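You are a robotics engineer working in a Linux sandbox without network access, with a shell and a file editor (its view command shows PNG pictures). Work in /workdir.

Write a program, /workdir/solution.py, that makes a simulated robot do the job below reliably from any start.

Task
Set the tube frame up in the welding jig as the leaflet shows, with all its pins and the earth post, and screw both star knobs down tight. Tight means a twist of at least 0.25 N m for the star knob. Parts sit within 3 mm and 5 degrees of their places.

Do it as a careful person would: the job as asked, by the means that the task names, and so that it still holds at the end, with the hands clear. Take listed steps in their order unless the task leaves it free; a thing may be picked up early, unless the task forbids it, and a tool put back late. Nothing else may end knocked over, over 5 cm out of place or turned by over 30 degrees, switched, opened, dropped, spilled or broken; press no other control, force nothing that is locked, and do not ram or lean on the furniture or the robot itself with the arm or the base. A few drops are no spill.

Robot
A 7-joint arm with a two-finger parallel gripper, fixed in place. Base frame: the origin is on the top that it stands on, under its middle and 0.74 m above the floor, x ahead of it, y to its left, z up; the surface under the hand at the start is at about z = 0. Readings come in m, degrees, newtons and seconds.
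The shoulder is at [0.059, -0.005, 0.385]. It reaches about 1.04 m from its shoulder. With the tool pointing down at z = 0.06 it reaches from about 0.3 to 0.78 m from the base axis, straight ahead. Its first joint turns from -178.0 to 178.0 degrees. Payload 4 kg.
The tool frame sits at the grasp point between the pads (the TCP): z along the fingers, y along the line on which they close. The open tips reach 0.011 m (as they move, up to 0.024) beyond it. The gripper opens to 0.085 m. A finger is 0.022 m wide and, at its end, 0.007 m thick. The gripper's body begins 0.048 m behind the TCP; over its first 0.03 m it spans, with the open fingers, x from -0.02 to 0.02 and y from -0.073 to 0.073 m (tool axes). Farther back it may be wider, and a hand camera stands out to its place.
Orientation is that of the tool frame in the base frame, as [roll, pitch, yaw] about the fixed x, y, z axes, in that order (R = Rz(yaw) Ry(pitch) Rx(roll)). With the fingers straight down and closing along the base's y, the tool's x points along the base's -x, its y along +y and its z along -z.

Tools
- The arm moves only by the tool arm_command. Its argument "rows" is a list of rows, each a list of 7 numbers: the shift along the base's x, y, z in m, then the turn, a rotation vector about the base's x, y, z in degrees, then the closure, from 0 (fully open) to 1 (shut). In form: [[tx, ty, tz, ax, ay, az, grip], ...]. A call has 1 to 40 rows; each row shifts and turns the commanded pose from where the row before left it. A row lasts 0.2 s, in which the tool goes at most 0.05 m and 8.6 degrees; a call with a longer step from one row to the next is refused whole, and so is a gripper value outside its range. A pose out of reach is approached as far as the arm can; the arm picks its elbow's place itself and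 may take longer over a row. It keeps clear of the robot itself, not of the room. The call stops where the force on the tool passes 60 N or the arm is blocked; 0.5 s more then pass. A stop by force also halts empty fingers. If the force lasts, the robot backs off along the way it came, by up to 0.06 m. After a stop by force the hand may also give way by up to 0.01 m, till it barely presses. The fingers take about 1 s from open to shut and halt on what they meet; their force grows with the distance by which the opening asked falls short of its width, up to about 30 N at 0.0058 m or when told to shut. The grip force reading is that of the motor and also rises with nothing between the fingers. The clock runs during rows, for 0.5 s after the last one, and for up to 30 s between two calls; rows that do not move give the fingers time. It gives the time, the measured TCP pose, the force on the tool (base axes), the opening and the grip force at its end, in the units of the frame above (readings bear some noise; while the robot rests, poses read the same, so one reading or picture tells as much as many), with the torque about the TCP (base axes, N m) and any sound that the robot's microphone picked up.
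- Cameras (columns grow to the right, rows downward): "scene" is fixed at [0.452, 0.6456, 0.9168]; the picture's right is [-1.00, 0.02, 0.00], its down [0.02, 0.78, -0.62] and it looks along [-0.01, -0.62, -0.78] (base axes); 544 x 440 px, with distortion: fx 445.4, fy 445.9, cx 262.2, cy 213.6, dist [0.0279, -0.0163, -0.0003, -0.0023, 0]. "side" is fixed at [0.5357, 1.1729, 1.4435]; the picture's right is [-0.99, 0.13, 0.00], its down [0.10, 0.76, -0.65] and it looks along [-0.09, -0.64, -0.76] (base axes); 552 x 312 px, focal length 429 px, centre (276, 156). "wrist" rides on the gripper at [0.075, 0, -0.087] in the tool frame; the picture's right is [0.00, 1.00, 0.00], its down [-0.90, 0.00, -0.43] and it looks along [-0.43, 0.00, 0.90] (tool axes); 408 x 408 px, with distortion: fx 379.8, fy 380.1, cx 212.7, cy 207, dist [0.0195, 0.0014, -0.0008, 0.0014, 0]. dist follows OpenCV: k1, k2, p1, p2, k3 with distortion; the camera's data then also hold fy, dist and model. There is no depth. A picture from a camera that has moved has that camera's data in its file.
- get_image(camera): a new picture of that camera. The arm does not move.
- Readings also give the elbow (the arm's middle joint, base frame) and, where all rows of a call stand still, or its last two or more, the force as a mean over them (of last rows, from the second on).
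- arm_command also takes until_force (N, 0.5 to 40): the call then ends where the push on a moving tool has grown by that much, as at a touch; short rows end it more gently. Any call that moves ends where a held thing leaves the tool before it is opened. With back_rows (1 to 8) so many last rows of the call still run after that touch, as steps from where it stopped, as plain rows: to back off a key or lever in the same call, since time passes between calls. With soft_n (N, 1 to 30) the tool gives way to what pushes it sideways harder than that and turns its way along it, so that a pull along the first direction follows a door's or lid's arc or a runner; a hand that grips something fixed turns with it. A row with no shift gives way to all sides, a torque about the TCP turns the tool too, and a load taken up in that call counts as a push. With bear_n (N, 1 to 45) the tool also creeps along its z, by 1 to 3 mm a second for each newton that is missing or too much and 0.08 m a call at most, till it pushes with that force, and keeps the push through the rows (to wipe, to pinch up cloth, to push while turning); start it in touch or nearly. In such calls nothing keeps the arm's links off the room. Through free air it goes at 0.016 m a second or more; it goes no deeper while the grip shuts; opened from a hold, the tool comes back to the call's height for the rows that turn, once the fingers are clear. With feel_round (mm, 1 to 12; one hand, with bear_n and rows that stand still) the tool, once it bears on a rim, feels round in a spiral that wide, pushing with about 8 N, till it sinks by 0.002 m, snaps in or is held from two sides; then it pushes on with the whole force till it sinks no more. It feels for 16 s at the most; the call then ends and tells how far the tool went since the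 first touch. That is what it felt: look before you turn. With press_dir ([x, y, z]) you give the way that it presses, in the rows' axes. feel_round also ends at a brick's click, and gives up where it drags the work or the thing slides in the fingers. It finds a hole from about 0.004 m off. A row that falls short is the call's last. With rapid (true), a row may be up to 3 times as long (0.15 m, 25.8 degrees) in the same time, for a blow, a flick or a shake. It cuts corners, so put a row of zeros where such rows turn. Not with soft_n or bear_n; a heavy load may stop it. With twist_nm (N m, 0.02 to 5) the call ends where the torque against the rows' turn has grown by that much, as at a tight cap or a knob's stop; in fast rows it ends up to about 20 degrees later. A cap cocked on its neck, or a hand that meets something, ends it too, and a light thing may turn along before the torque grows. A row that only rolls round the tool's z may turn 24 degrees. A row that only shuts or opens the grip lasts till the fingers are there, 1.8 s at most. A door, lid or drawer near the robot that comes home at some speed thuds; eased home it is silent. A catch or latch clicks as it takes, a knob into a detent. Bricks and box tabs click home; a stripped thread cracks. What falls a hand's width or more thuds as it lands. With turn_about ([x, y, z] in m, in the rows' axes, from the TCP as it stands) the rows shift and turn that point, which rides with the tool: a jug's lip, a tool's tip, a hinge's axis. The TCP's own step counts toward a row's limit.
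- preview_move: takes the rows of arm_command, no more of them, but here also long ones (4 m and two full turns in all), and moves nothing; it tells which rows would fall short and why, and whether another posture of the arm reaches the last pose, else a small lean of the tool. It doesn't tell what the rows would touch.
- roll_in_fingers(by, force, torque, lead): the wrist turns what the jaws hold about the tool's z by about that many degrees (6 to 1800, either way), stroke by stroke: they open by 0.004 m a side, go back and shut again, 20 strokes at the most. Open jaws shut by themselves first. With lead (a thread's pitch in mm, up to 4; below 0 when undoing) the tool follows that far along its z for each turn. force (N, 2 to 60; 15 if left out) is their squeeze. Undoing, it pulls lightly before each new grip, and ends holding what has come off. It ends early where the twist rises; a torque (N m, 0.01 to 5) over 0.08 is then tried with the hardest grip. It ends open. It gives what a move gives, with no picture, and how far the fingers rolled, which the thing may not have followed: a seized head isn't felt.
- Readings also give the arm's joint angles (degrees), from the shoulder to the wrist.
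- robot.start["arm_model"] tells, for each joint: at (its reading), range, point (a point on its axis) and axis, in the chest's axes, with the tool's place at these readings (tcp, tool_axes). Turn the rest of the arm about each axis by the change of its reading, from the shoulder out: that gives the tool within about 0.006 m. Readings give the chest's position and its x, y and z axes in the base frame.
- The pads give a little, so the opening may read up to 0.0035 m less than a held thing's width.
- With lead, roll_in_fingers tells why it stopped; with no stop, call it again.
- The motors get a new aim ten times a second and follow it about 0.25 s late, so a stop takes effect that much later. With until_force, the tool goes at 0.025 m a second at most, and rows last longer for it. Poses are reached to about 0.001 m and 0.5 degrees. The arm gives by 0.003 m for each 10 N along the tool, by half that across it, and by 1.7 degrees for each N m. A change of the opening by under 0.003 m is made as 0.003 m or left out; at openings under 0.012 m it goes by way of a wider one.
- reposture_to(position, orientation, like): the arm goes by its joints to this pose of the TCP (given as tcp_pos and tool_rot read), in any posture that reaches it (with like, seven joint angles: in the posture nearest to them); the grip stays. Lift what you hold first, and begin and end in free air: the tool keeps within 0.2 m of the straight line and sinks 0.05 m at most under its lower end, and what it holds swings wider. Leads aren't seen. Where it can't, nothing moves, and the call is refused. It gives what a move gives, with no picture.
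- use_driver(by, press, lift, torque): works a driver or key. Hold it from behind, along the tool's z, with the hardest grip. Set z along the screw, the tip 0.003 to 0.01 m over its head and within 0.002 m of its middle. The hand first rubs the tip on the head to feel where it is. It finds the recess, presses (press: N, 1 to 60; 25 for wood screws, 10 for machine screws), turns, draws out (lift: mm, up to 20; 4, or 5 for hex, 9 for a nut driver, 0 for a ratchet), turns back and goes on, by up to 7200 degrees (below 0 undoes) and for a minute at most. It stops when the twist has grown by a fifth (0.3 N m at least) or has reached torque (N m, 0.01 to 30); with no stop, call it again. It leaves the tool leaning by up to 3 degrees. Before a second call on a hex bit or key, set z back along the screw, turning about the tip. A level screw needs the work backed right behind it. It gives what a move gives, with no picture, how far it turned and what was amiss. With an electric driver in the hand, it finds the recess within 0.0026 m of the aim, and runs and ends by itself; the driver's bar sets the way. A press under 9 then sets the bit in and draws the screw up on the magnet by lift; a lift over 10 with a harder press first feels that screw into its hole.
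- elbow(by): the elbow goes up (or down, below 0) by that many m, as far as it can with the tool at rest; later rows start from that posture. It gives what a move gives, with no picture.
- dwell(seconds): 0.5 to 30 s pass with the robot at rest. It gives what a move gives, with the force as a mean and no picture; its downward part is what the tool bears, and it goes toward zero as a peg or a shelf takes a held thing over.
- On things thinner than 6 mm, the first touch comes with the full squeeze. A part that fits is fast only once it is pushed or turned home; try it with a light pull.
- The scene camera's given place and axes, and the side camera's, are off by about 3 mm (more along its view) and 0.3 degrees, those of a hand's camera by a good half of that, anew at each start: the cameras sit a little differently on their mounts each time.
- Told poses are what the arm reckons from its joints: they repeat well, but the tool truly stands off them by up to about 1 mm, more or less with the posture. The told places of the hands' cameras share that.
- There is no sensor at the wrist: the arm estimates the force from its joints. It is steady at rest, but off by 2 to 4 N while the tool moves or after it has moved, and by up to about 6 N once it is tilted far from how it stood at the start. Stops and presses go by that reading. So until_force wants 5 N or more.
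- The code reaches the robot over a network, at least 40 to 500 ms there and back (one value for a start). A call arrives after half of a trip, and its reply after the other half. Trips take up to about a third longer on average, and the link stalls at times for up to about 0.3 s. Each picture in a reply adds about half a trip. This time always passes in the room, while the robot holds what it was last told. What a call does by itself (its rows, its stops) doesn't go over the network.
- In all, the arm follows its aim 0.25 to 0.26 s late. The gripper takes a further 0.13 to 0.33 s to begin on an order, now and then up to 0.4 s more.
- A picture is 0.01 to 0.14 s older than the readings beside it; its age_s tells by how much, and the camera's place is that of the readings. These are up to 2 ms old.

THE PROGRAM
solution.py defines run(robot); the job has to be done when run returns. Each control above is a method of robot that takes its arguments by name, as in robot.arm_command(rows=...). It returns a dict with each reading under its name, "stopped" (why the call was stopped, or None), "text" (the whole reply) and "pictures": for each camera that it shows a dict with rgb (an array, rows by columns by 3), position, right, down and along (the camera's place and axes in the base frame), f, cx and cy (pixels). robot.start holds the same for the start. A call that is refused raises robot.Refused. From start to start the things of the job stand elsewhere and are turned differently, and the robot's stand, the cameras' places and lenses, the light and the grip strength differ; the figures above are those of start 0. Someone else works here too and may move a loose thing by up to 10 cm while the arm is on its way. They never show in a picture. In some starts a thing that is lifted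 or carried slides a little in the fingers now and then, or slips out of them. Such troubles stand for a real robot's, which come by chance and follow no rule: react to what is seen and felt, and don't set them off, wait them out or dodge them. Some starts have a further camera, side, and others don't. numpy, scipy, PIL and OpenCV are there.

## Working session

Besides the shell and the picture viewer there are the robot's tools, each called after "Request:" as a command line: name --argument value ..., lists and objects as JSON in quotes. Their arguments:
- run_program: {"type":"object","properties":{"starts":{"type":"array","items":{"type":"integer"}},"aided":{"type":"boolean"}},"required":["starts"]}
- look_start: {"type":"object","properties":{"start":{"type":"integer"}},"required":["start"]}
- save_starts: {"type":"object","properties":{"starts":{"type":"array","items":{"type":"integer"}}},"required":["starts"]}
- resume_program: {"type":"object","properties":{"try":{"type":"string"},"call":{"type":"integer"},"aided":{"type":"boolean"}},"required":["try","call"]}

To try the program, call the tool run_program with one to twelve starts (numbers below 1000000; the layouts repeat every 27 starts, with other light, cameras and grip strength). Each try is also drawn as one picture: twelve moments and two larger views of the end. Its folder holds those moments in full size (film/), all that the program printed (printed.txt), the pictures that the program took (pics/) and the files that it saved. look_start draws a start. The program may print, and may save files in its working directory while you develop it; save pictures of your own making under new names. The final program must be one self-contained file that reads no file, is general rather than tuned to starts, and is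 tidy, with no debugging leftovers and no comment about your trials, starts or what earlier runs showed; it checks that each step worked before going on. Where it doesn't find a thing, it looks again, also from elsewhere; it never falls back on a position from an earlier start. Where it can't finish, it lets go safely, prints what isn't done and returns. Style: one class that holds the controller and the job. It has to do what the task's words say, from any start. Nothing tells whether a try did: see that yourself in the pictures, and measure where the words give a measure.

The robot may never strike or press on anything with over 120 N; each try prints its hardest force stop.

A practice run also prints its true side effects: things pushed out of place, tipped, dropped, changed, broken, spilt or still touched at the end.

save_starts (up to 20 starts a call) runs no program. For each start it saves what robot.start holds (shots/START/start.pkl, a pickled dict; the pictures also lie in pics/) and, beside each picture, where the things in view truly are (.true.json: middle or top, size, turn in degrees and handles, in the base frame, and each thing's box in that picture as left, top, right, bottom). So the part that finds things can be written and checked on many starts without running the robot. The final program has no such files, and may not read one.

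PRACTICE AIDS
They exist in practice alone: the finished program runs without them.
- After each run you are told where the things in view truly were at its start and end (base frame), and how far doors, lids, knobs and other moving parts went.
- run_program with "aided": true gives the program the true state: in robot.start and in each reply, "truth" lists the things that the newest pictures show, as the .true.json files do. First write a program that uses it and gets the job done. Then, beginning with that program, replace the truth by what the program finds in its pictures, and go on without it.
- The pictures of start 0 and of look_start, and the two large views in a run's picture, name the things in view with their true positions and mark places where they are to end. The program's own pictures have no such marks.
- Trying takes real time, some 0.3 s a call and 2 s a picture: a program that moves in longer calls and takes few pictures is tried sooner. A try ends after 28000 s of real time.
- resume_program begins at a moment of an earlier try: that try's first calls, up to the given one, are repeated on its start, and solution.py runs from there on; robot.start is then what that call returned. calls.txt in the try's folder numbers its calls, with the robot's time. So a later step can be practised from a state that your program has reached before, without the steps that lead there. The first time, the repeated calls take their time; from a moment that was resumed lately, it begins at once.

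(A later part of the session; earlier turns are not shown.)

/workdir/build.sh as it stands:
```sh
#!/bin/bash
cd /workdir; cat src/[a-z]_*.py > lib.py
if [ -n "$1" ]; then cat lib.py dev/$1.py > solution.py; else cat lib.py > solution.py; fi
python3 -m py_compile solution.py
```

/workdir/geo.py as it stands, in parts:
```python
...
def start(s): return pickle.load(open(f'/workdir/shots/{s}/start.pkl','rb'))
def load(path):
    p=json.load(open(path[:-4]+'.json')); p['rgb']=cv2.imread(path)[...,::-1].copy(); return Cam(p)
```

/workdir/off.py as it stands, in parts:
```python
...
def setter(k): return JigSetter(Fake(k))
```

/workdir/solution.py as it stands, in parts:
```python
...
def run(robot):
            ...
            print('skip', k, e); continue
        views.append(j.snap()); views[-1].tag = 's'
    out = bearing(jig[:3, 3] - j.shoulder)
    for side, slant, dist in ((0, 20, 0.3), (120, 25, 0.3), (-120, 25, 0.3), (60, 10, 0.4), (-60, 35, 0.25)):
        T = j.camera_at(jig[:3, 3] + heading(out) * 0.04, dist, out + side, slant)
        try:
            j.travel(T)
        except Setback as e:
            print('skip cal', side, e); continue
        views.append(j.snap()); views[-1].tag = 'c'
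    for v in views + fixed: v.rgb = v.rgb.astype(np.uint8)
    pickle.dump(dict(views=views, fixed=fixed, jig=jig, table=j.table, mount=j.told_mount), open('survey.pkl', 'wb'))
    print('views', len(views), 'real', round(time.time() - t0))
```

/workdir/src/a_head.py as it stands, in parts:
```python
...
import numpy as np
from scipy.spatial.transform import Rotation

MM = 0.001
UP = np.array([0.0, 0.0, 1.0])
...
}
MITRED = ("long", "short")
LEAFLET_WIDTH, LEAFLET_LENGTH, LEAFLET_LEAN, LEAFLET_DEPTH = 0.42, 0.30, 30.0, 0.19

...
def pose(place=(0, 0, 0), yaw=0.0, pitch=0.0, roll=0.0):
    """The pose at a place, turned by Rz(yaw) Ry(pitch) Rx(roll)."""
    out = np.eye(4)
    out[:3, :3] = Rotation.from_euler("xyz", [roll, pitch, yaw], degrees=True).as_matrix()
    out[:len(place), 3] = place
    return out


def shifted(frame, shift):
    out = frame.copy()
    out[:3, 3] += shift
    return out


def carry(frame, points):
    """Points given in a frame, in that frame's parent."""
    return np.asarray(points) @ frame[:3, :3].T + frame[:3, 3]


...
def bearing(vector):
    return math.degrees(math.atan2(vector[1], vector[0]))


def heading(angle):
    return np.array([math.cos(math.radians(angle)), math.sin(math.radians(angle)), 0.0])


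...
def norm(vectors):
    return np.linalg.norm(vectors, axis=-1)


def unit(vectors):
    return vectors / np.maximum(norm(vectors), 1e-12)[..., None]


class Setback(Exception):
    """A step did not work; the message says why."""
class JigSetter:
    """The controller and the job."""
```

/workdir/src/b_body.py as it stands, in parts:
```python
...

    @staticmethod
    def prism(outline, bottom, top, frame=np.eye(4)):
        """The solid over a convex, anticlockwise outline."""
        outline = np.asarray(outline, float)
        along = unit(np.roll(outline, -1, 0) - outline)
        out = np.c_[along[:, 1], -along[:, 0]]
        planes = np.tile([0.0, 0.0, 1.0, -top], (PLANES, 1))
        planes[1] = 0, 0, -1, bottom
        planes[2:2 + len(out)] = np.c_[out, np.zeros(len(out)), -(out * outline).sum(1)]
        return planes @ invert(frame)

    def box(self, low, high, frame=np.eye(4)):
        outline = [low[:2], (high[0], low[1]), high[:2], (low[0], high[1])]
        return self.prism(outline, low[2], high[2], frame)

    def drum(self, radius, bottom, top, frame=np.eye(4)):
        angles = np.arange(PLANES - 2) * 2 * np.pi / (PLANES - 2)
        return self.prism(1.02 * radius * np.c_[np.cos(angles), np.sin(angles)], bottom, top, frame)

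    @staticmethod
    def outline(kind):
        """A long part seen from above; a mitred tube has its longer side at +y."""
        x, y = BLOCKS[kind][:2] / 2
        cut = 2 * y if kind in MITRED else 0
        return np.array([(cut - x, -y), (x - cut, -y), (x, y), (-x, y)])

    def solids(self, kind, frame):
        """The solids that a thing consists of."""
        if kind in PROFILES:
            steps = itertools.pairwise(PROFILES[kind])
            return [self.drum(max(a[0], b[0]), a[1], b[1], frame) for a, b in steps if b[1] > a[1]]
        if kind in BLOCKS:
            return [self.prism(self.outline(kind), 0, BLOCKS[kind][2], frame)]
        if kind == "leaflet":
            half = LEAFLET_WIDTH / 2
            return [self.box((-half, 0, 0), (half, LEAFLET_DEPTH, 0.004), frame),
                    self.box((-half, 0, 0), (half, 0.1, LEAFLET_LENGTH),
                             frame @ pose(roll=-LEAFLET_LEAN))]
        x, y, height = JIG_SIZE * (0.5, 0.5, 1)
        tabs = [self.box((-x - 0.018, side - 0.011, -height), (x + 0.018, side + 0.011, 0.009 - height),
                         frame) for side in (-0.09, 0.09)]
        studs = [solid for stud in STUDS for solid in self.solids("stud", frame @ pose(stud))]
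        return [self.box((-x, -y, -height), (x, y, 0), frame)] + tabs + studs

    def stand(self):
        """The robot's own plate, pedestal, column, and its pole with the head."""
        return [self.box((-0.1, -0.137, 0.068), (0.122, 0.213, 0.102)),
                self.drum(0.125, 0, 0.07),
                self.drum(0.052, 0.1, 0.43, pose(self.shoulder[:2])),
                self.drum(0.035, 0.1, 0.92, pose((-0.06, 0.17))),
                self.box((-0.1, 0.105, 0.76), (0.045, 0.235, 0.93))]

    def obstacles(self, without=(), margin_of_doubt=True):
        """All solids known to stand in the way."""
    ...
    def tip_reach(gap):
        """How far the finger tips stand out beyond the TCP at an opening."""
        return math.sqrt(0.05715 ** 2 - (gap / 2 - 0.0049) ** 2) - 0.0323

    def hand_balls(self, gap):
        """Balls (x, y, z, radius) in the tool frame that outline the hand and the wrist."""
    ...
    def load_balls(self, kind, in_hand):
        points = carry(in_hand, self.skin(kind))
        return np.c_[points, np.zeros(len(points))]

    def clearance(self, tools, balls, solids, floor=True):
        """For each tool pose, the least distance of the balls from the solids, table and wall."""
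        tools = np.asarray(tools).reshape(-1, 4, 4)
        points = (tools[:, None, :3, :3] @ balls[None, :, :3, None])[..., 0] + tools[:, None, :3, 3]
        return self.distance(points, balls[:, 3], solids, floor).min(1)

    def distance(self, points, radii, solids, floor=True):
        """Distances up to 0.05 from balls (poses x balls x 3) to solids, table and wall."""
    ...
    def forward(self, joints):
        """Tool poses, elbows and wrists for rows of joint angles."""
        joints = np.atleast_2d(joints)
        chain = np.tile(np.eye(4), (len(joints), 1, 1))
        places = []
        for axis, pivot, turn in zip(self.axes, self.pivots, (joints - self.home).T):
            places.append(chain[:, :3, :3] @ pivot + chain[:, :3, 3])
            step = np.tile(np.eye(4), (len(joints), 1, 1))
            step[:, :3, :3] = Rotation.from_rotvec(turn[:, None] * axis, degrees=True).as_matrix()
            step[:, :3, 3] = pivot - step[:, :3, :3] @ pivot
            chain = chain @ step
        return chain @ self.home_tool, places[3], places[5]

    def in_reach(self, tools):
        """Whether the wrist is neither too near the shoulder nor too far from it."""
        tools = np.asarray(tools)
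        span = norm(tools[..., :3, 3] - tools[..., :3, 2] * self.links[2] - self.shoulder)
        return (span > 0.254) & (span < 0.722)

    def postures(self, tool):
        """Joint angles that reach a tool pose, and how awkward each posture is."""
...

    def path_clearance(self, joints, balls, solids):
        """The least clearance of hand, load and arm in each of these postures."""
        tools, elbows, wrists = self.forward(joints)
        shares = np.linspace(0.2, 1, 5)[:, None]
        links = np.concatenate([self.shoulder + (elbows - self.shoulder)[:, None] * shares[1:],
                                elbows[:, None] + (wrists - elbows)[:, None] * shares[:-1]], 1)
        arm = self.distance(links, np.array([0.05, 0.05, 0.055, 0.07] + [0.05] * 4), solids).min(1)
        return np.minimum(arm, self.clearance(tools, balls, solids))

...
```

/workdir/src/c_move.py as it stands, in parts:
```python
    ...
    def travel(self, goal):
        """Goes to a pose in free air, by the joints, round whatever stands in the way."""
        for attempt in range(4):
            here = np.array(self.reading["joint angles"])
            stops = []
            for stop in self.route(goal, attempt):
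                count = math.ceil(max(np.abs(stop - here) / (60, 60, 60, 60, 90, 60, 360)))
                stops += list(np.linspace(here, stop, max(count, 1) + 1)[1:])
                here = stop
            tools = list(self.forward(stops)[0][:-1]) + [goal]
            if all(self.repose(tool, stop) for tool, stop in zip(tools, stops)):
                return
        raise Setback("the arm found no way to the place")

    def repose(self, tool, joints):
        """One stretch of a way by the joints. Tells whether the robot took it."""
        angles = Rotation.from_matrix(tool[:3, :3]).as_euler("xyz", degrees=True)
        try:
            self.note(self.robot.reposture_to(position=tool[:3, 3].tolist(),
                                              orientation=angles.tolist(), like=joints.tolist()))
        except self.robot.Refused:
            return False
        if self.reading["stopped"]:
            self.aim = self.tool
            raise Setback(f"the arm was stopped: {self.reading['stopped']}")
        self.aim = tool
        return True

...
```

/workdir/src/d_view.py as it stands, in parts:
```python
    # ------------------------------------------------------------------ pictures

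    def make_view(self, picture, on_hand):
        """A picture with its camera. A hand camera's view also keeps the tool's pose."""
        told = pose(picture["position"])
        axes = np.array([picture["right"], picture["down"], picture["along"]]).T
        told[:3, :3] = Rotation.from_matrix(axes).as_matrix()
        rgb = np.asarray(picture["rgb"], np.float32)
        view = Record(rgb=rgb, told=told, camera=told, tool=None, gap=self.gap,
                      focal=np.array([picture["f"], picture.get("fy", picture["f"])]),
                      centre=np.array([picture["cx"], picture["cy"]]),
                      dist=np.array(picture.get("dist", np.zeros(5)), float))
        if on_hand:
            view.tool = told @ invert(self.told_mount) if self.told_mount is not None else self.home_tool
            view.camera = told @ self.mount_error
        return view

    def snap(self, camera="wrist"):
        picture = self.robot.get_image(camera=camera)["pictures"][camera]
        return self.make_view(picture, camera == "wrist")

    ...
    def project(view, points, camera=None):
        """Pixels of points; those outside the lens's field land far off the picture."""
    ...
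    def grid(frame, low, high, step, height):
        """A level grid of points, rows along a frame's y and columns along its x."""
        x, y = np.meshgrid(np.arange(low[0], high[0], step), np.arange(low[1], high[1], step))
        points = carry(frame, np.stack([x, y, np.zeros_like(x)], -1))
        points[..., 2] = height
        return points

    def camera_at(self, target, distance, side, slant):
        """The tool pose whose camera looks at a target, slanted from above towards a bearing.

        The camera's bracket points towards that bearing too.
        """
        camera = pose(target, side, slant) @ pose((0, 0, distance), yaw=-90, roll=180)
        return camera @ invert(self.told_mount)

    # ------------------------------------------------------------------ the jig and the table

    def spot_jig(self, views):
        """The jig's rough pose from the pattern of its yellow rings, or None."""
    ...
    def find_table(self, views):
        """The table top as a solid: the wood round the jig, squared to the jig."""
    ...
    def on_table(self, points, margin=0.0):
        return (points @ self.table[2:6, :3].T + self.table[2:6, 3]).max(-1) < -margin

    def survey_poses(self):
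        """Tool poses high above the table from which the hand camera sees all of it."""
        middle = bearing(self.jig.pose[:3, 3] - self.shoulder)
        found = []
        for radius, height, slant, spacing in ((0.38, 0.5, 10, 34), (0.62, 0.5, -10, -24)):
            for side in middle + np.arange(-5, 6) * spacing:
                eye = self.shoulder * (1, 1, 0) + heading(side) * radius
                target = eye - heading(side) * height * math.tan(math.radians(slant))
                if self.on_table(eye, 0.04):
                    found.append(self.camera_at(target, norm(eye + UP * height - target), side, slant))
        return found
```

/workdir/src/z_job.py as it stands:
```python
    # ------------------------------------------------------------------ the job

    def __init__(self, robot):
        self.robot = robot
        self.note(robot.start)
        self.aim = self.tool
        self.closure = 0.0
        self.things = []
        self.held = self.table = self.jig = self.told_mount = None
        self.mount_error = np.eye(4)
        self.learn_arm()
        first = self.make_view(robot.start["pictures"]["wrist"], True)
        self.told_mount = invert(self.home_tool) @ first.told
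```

```bash
cd /workdir
python3 - <<'E'
p='/workdir/src/b_body.py'; s=open(p).read()
s=s[:s.index("    def path_clearance(")]
s+='''    def arm_clearance(self, joints, solids):
        """The least clearance of upper arm and forearm in each of these postures."""
        _, elbows, wrists = self.forward(joints)
        shares = np.linspace(0, 1, 7)[:, None]
        links = np.concatenate([self.shoulder + (elbows - self.shoulder)[:, None] * shares[3:],
                                elbows[:, None] + (wrists - elbows)[:, None] * shares[1:]], 1)
        radii = np.array([50, 52, 60, 70, 60, 50, 45, 45, 50, 55]) * MM
        return self.distance(links, radii, solids).min(1)

    def easiest(self, tool, near=None, count=1):
        """The best postures for a tool pose that keep the arm off its stand, with their costs."""
        joints, cost = self.postures(tool)
        if len(joints):
            clear = self.arm_clearance(joints, self.stand()) > 0.012
            joints, cost = joints[clear], cost[clear]
            if near is not None:
                cost = cost + np.abs(joints - near).sum(1) / 150
        order = np.argsort(cost)[:3 * count:3]
        return joints[order], cost[order]

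    def moving_balls(self):
        balls = self.hand_balls(self.gap)
        if self.held:
            balls = np.vstack([balls, self.load_balls(self.held.kind, self.held.in_hand)])
        return balls

    def route(self, goal, barred=()):
        """Postures that lead to a tool pose clear of everything, not through the barred ones."""
        balls, solids = self.moving_balls(), self.obstacles()
        here = np.array(self.reading["joint angles"])

        def free(a, b):
            steps = np.linspace(a, b, int(np.abs(b - a).max() / 2.5) + 3)
            if any(np.abs(steps[1:] - joints).max(1).min() < 3 for joints in barred):
                return False
            rooms = (self.arm_clearance(steps, solids),
                     self.clearance(self.forward(steps)[0], balls, solids))
            return all(room.min() >= min(wanted, room[0] - 0.001, room[-1] - 0.001)
                       for room, wanted in zip(rooms, (0.008, 0.02)))

        ends, extra = self.easiest(goal, here, 3)
        if not len(ends):
            raise Setback("the place is out of reach")
        if free(here, ends[0]):
            return [ends[0]]
        stops = []
        for joints in (here, ends[0]):
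            tool = self.forward(joints)[0][0]
            offset = (tool[:3, 3] - self.shoulder) * (1, 1, 0)
            for rise, share in ((0.07, 0), (0.13, 0.3), (0.2, 1), (0, 0.6)):
                inward = (unit(offset) * 0.42 - offset) * share
                stops += list(self.easiest(shifted(tool, UP * rise + inward), joints, 2)[0])
        for side, spin, height in itertools.product(range(-150, 91, 40), (here[6], ends[0][6]),
                                                    (0.2, 0.33)):
            hub = self.shoulder * (1, 1, 0) + heading(side) * 0.42 + UP * height
            stops += list(self.easiest(pose(hub, side + spin, roll=180))[0])
        stops = np.array(stops).reshape(-1, 7)
        stops = stops[(self.clearance(self.forward(stops)[0], balls, solids) > 0.02)
                      & (self.arm_clearance(stops, solids) > 0.01)]
        nodes = np.vstack([here, ends, stops])
        costs = np.abs(nodes[:, None] - nodes).max(-1) + 25
        passed = set()
        while True:
            lengths, before = dijkstra(costs, indices=0, return_predecessors=True)
            totals = lengths[1:1 + len(ends)] + 60 * extra
            if not np.isfinite(totals.min()):
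                raise Setback("no clear way to the place")
            way = [1 + int(np.argmin(totals))]
            while way[0] != 0:
                way.insert(0, before[way[0]])
            for a, b in itertools.pairwise(way):
                if (a, b) not in passed and not free(nodes[a], nodes[b]):
                    costs[a, b] = costs[b, a] = np.inf
                    break
                passed.add((a, b))
            else:
                return list(nodes[way[1:]])

'''
s=s.replace('''        if kind == "leaflet":''','''        if kind == "unseen":
            return [self.box((-2, 0.15, 0), (2, 2, LEAFLET_LENGTH * 0.9), frame)]
        if kind == "leaflet":''')
open(p,'w').write(s)
p='/workdir/src/a_head.py'; s=open(p).read()
s=s.replace("from scipy.spatial.transform","from scipy.sparse.csgraph import dijkstra\nfrom scipy.spatial.transform")
open(p,'w').write(s)
p='/workdir/src/c_move.py'; s=open(p).read()
old=s[s.index('        for attempt in range(4):'):s.index("    def repose")]
new='''        barred = []
        while len(barred) < 5:
            here = np.array(self.reading["joint angles"])
            stops = []
            for stop in self.route(goal, barred):
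                count = math.ceil(max(np.abs(stop - here) / (60, 60, 60, 60, 90, 60, 360)))
                stops += list(np.linspace(here, stop, max(count, 1) + 1)[1:])
                here = stop
            for tool, stop in zip(list(self.forward(stops)[0][:-1]) + [goal], stops):
                if not self.repose(tool, stop):
                    barred.append(stop)
                    break
            else:
                return
        raise Setback("the arm found no way to the place")

'''
open(p,'w').write(s.replace(old,new))
p='/workdir/src/d_view.py'; s=open(p).read()
s=s[:s.index("    def survey_poses(")]
s=s.replace('''    # ------------------------------------------------------------------ the jig and the table
''','''    @staticmethod
    def hidden(points, eye, solids):
        """Which points a solid hides from an eye."""
        shut = np.zeros(len(points), bool)
        for solid in solids:
            at_eye = (solid[:, :3] @ eye + solid[:, 3])[:, None]
            at_point = solid[:, :3] @ points.T + solid[:, 3:]
            if ((at_eye > 0) & (at_point > 0)).any(0).all():
                continue
            change = at_eye - at_point
            crossing = at_eye / np.where(np.abs(change) < 1e-12, 1e-12, change)
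            enters = np.where(change > -1e-12, crossing, 0).max(0).clip(0, None)
            leaves = np.where(change > -1e-12, 1, crossing).min(0).clip(None, 1)
            shut |= enters < leaves
        return shut

    def finger_mask(self, view):
        """1 where a picture shows the room, 0 where it shows the robot's fingers."""
        mask = np.ones(view.rgb.shape[:2], np.uint8)
        if view.tool is None:
            return mask
        tip, face = self.tip_reach(view.gap), view.gap / 2
        pieces = [((-11, 11), (-0.5, 7.5), (0, -38)), ((-8, 8), (0, 14), (-6, -38)),
                  ((-15, 15), (0, 32), (-38, -52)), ((-20, 20), (-12, 32), (-52, -70))]
        for piece, side in itertools.product(pieces, (1, -1)):
            corners = (np.array(list(itertools.product(*piece))) * MM + (0, face, tip)) * (1, side, 1)
            pixels = self.project(view, carry(view.tool, corners))
            cv2.fillConvexPoly(mask, cv2.convexHull(np.round(pixels).astype(np.int32)), 0)
        return cv2.erode(mask, np.ones((7, 7) if self.calibrated else (19, 19)))

    def in_sight(self, view, points, solids=()):
        """Which points a view shows."""
        shape, points = points.shape[:-1], points.reshape(-1, 3)
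        pixels = np.round(self.project(view, points)).astype(int)
        seen = ((pixels > 2) & (pixels < np.array(view.open.shape[::-1]) - 3)).all(1)
        seen[seen] = view.open[pixels[seen, 1], pixels[seen, 0]] > 0
        if seen.any():
            seen[seen] = ~self.hidden(points[seen], view.camera[:3, 3], solids)
        return seen.reshape(shape)

    def foresee(self, tool):
        """The view that the open hand would have at a tool pose, without its picture."""
        return Record(**{**vars(self.first_view), "tool": tool, "camera": tool @ self.told_mount})

    def vantages(self, target, distance, slants=(0, 12, -12, 25, -25), without=(), unlike=()):
        """Tool poses for a look at a target, the handiest first; not from directions used before."""
        options = list(itertools.product(range(0, 360, 20), slants))
        tools = np.array([self.camera_at(target, distance, *option) for option in options])
        fine = self.in_reach(tools)
        if fine.any():
            fine[fine] = self.clearance(tools[fine], self.moving_balls(), self.obstacles()) > 0.022
        solids = self.obstacles(without, False)
        round_it = target + 0.012 * np.array([heading(angle) for angle in range(0, 360, 60)])
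        found = []
        for tool, (_, slant) in zip(tools[fine], np.array(options)[fine]):
            eye = (tool @ self.told_mount)[:3, 3]
            _, costs = self.easiest(tool, self.reading["joint angles"])
            if len(costs):
                cost = costs[0] + 0.12 * abs(slant - slants[0]) + 8 * self.hidden(round_it, eye, solids).mean()
                for other in unlike:
                    apart = math.degrees(norm(unit(eye - target) - unit(other.camera[:3, 3] - target)))
                    cost += 0.3 * max(0, 25 - apart)
                found.append((cost, tool))
        return [tool for _, tool in sorted(found, key=lambda entry: entry[0])]

    def look_from(self, tools):
        """A picture from the first of these tool poses that the arm gets to."""
        for tool in tools[:4]:
            try:
                self.travel(tool)
            except Setback:
                continue
            return self.snap()
        raise Setback("found no place to look from")

    # ------------------------------------------------------------------ the jig and the table
''')
s=s.replace('''            view.camera = told @ self.mount_error
''','''            view.camera = told @ self.mount_error
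        view.open = self.finger_mask(view)
''')
s+='''    def survey_poses(self, known=(), distance=0.46, slants=(0, 12, -12, 25, -25)):
        """Tool poses from which the hand camera sees what the known views leave of the table."""
        step = 0.02
        cells = self.grid(self.jig.pose, (-1.1, -0.9), (1.1, 0.9), step, 0.025)
        solids = self.obstacles([thing for thing in self.things if thing.kind not in FURNITURE], False)
        wanted = self.on_table(cells, 0.02) & (norm(cells - self.shoulder * (1, 1, 0)) < 1.0)
        wanted[wanted] = ~self.hidden(cells[wanted] + UP * 0.3, -UP * 100, [])
        covers = self.distance(cells.reshape(1, -1, 3) + UP * 0.01, np.zeros(cells.size // 3), solids)
        wanted &= covers.reshape(wanted.shape) > 0.005

        def strike(view):
            rays = unit(view.camera[:3, 3] - cells)
            wanted[self.in_sight(view, cells, solids) & (rays[..., 2] > 0.8)] = False

        for view in known:
            strike(view)
        found = []
        disc = cv2.getStructuringElement(cv2.MORPH_ELLIPSE, (19, 19)).astype(np.float32)
        for _ in range(24):
            gain = cv2.filter2D(wanted.astype(np.float32), -1, disc, borderType=cv2.BORDER_CONSTANT)
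            if gain.max() < 9:
                break
            near = wanted & (norm(cells - cells.reshape(-1, 3)[np.argmax(gain)]) < 0.19)
            tools = self.vantages(cells[near].mean(0), distance, slants, self.things)
            before = wanted.sum()
            if tools:
                strike(self.foresee(tools[0]))
            if before - wanted.sum() >= 6:
                found.append(tools[:4])
            else:
                wanted &= ~near
        return sorted(found, key=lambda tools: bearing(tools[0][:3, 3] - self.shoulder))

'''
s=s.replace("        wanted[wanted] = ~self.hidden(cells[wanted] + UP * 0.3, -UP * 100, [])\n","")
open(p,'w').write(s)
p='/workdir/src/a_head.py'; s=open(p).read()
s=s.replace('MITRED = ("long", "short")','MITRED = ("long", "short")\nFURNITURE = ("jig", "leaflet")')
open(p,'w').write(s)
p='/workdir/src/z_job.py'; s=open(p).read()
s=s.replace("        first = self.make","        self.calibrated = False\n        self.first_view = self.make").replace("@ first.told","@ self.first_view.told")
open(p,'w').write(s)
E
cat > dev/survey.py <<'E'


_rep = JigSetter.repose
def rep(self, tool, joints):
    q = self.reading['joint angles']; ok = _rep(self, tool, joints)
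    if not ok: print('REFUSED', q, np.round(joints))
    return ok
JigSetter.repose = rep


def run(robot):
    import pickle, time
    j = JigSetter(robot); t0 = time.time()
    fixed = [j.make_view(p, False) for k, p in robot.start["pictures"].items() if k != "wrist"]
    first = []
    for side in (0, 35, -35):
        first.append(j.look_from([j.camera_at(j.shoulder * (1, 1, 0) + heading(side) * 0.3, 0.48, side, 12)])); first[-1].tag = 'f'
        jig = j.spot_jig(first)
        if jig is not None: break
    j.jig = Record(kind="jig", pose=jig, doubt=0.0); j.things.append(j.jig)
    j.things.append(Record(kind="unseen", pose=jig @ pose((0, 0, -0.04)), doubt=0.0))
    j.table = j.find_table(fixed[:1] + first)
    views = first
    for k, T in enumerate(j.survey_poses(first)):
        try:
            views.append(j.look_from(T)); views[-1].tag = 's'
        except Setback as e:
            print('skip', k, e)
    j.things[1] = Record(kind="leaflet", pose=jig @ pose((0, 0.215, -0.04)), doubt=0.02)
    out = bearing(jig[:3, 3] - j.shoulder)
    for side, slant, dist in ((0, 22, 0.27), (110, 25, 0.27), (-110, 25, 0.27), (50, 10, 0.33), (-60, 35, 0.22)):
        try:
            views.append(j.look_from([j.camera_at(jig[:3, 3] + heading(out) * 0.04, dist, out + side, slant)])); views[-1].tag = 'c'
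        except Setback as e:
            print('skip cal', side, e)
    for v in views + fixed: v.rgb = v.rgb.astype(np.uint8)
    pickle.dump(dict(views=views, fixed=fixed, jig=jig, table=j.table, mount=j.told_mount), open('survey.pkl', 'wb'))
    print('views', len(views), 'real', round(time.time() - t0))
E
./build.sh survey; cat >> off.py <<'E'
J=json.load(open('/workdir/jigs.json'))
def staged(s):
    j=setter(s); x,y,t=J[str(s)]; jig=pose((x,y,0.04),t)
    j.jig=Record(kind='jig',pose=jig,doubt=0.); j.things=[j.jig]
    j.table=j.box((-0.64,-0.415,-1),(0.64,0.455,2),jig)
    j.reading=dict(j.reading)
    def repose(tool,q): j.reading['joint angles']=q; j.aim=j.tool=tool; j.hops+=1; return True
    j.repose=repose; j.hops=0
    return j
E
python3 - <<'E'
from off import *
import time
for s in range(0,27,2):
    j=staged(s); t0=time.time(); jig=j.jig.pose
    T=j.camera_at(j.shoulder * (1, 1, 0) + heading(0) * 0.3, 0.48, 0, 12); j.travel(T)
    j.things.append(Record(kind="unseen", pose=jig @ pose((0, 0, -0.04)), doubt=0.0))
    P=j.survey_poses([j.foresee(T)]); ok=0; t1=time.time()
    for T in P:
        try: j.travel(T[0]); ok+=1
        except Setback as e: print(e)
    print(s,len(P),ok,j.hops,round(t1-t0,1),round(time.time()-t1,1),end=' | ')
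E
```

```text
no clear way to the place
0 10 9 22 0.6 1.9 | 2 9 9 11 0.5 0.1 | 4 11 11 16 0.6 0.2 | no clear way to the place
no clear way to the place
6 9 7 11 0.5 1.9 | no clear way to the place
no clear way to the place
8 9 7 13 0.5 1.9 | no clear way to the place
10 10 9 16 0.5 1.3 | no clear way to the place
no clear way to the place
12 9 7 10 0.5 2.5 | no clear way to the place
no clear way to the place
14 11 9 13 0.6 1.7 | no clear way to the place
no clear way to the place
16 9 7 13 0.5 1.8 | no clear way to the place
no clear way to the place
18 11 9 15 0.6 2.0 | 20 9 9 14 0.5 0.2 | no clear way to the place
22 10 9 16 0.5 1.2 | no clear way to the place
24 10 9 15 0.5 1.1 | 26 10 10 17 0.5 0.3 | 
```

```bash
cd /workdir && ls -la . src dev runs && wc -l src/*.py
```

```text
.:
total 160
drwxr-xr-x 10 agent agent  4096 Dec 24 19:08 .
drwxr-xr-x 22 root  root   4096 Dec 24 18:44 ..
drwxr-xr-x  2 agent agent  4096 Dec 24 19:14 __pycache__
-rwxr-xr-x  1 agent agent   178 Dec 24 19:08 build.sh
drwxr-xr-x  2 agent agent  4096 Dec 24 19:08 dev
-rw-r--r--  1 agent agent  4771 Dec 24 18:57 devlib.py
-rw-r--r--  1 agent agent   909 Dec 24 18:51 geo.py
-rw-r--r--  1 agent agent  2485 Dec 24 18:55 jig0.py
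-rw-r--r--  1 agent agent  1724 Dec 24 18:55 jigs.json
-rw-r--r--  1 agent agent 33332 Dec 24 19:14 lib.py
-rw-r--r--  1 agent agent   778 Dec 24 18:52 mont.py
-rw-r--r--  1 agent agent   720 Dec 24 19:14 off.py
drwxr-xr-x  2 agent agent  4096 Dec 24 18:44 pics
-rw-r--r--  1 agent agent   973 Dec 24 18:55 plotall.py
-rw-r--r--  1 agent agent   820 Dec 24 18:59 rect.py
drwxr-xr-x 16 agent agent  4096 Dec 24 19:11 runs
drwxr-xr-x 29 agent agent  4096 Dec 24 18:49 shots
-rw-r--r--  1 agent agent 35082 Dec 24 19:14 solution.py
drwxr-xr-x  2 agent agent  4096 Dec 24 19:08 src
drwxr-xr-x  3 agent agent  4096 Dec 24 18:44 start0
-rw-r--r--  1 agent agent   320 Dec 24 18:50 truth.py
drwxr-xr-x  2 agent agent  4096 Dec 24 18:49 v

dev:
total 12
drwxr-xr-x  2 agent agent 4096 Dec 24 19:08 .
drwxr-xr-x 10 agent agent 4096 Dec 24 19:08 ..
-rw-r--r--  1 agent agent 1750 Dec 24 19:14 survey.py

runs:
total 64
drwxr-xr-x 16 agent agent 4096 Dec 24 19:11 .
drwxr-xr-x 10 agent agent 4096 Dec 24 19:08 ..
drwxr-xr-x  3 agent agent 4096 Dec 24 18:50 003_start25
drwxr-xr-x  4 agent agent 4096 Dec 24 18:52 004_start0
drwxr-xr-x  4 agent agent 4096 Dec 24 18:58 005_start0
drwxr-xr-x  4 agent agent 4096 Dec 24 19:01 006_start0
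drwxr-xr-x  4 agent agent 4096 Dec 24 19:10 007_start0
drwxr-xr-x  4 agent agent 4096 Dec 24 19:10 007_start17
drwxr-xr-x  4 agent agent 4096 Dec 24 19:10 007_start5
drwxr-xr-x  4 agent agent 4096 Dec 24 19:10 007_start6
drwxr-xr-x  4 agent agent 4096 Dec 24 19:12 008_start0
drwxr-xr-x  4 agent agent 4096 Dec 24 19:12 008_start12
drwxr-xr-x  4 agent agent 4096 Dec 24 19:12 008_start17
drwxr-xr-x  4 agent agent 4096 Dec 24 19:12 008_start24
drwxr-xr-x  4 agent agent 4096 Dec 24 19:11 008_start25
drwxr-xr-x  4 agent agent 4096 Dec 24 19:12 008_start8

src:
total 48
drwxr-xr-x  2 agent agent  4096 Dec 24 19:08 .
drwxr-xr-x 10 agent agent  4096 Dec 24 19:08 ..
-rw-r--r--  1 agent agent  3331 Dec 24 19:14 a_head.py
-rw-r--r--  1 agent agent 14432 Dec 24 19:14 b_body.py
-rw-r--r--  1 agent agent  2767 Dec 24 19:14 c_move.py
-rw-r--r--  1 agent agent 12236 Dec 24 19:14 d_view.py
-rw-r--r--  1 agent agent   566 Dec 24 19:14 z_job.py
  108 src/a_head.py
  275 src/b_body.py
   61 src/c_move.py
  226 src/d_view.py
   14 src/z_job.py
  684 total
```

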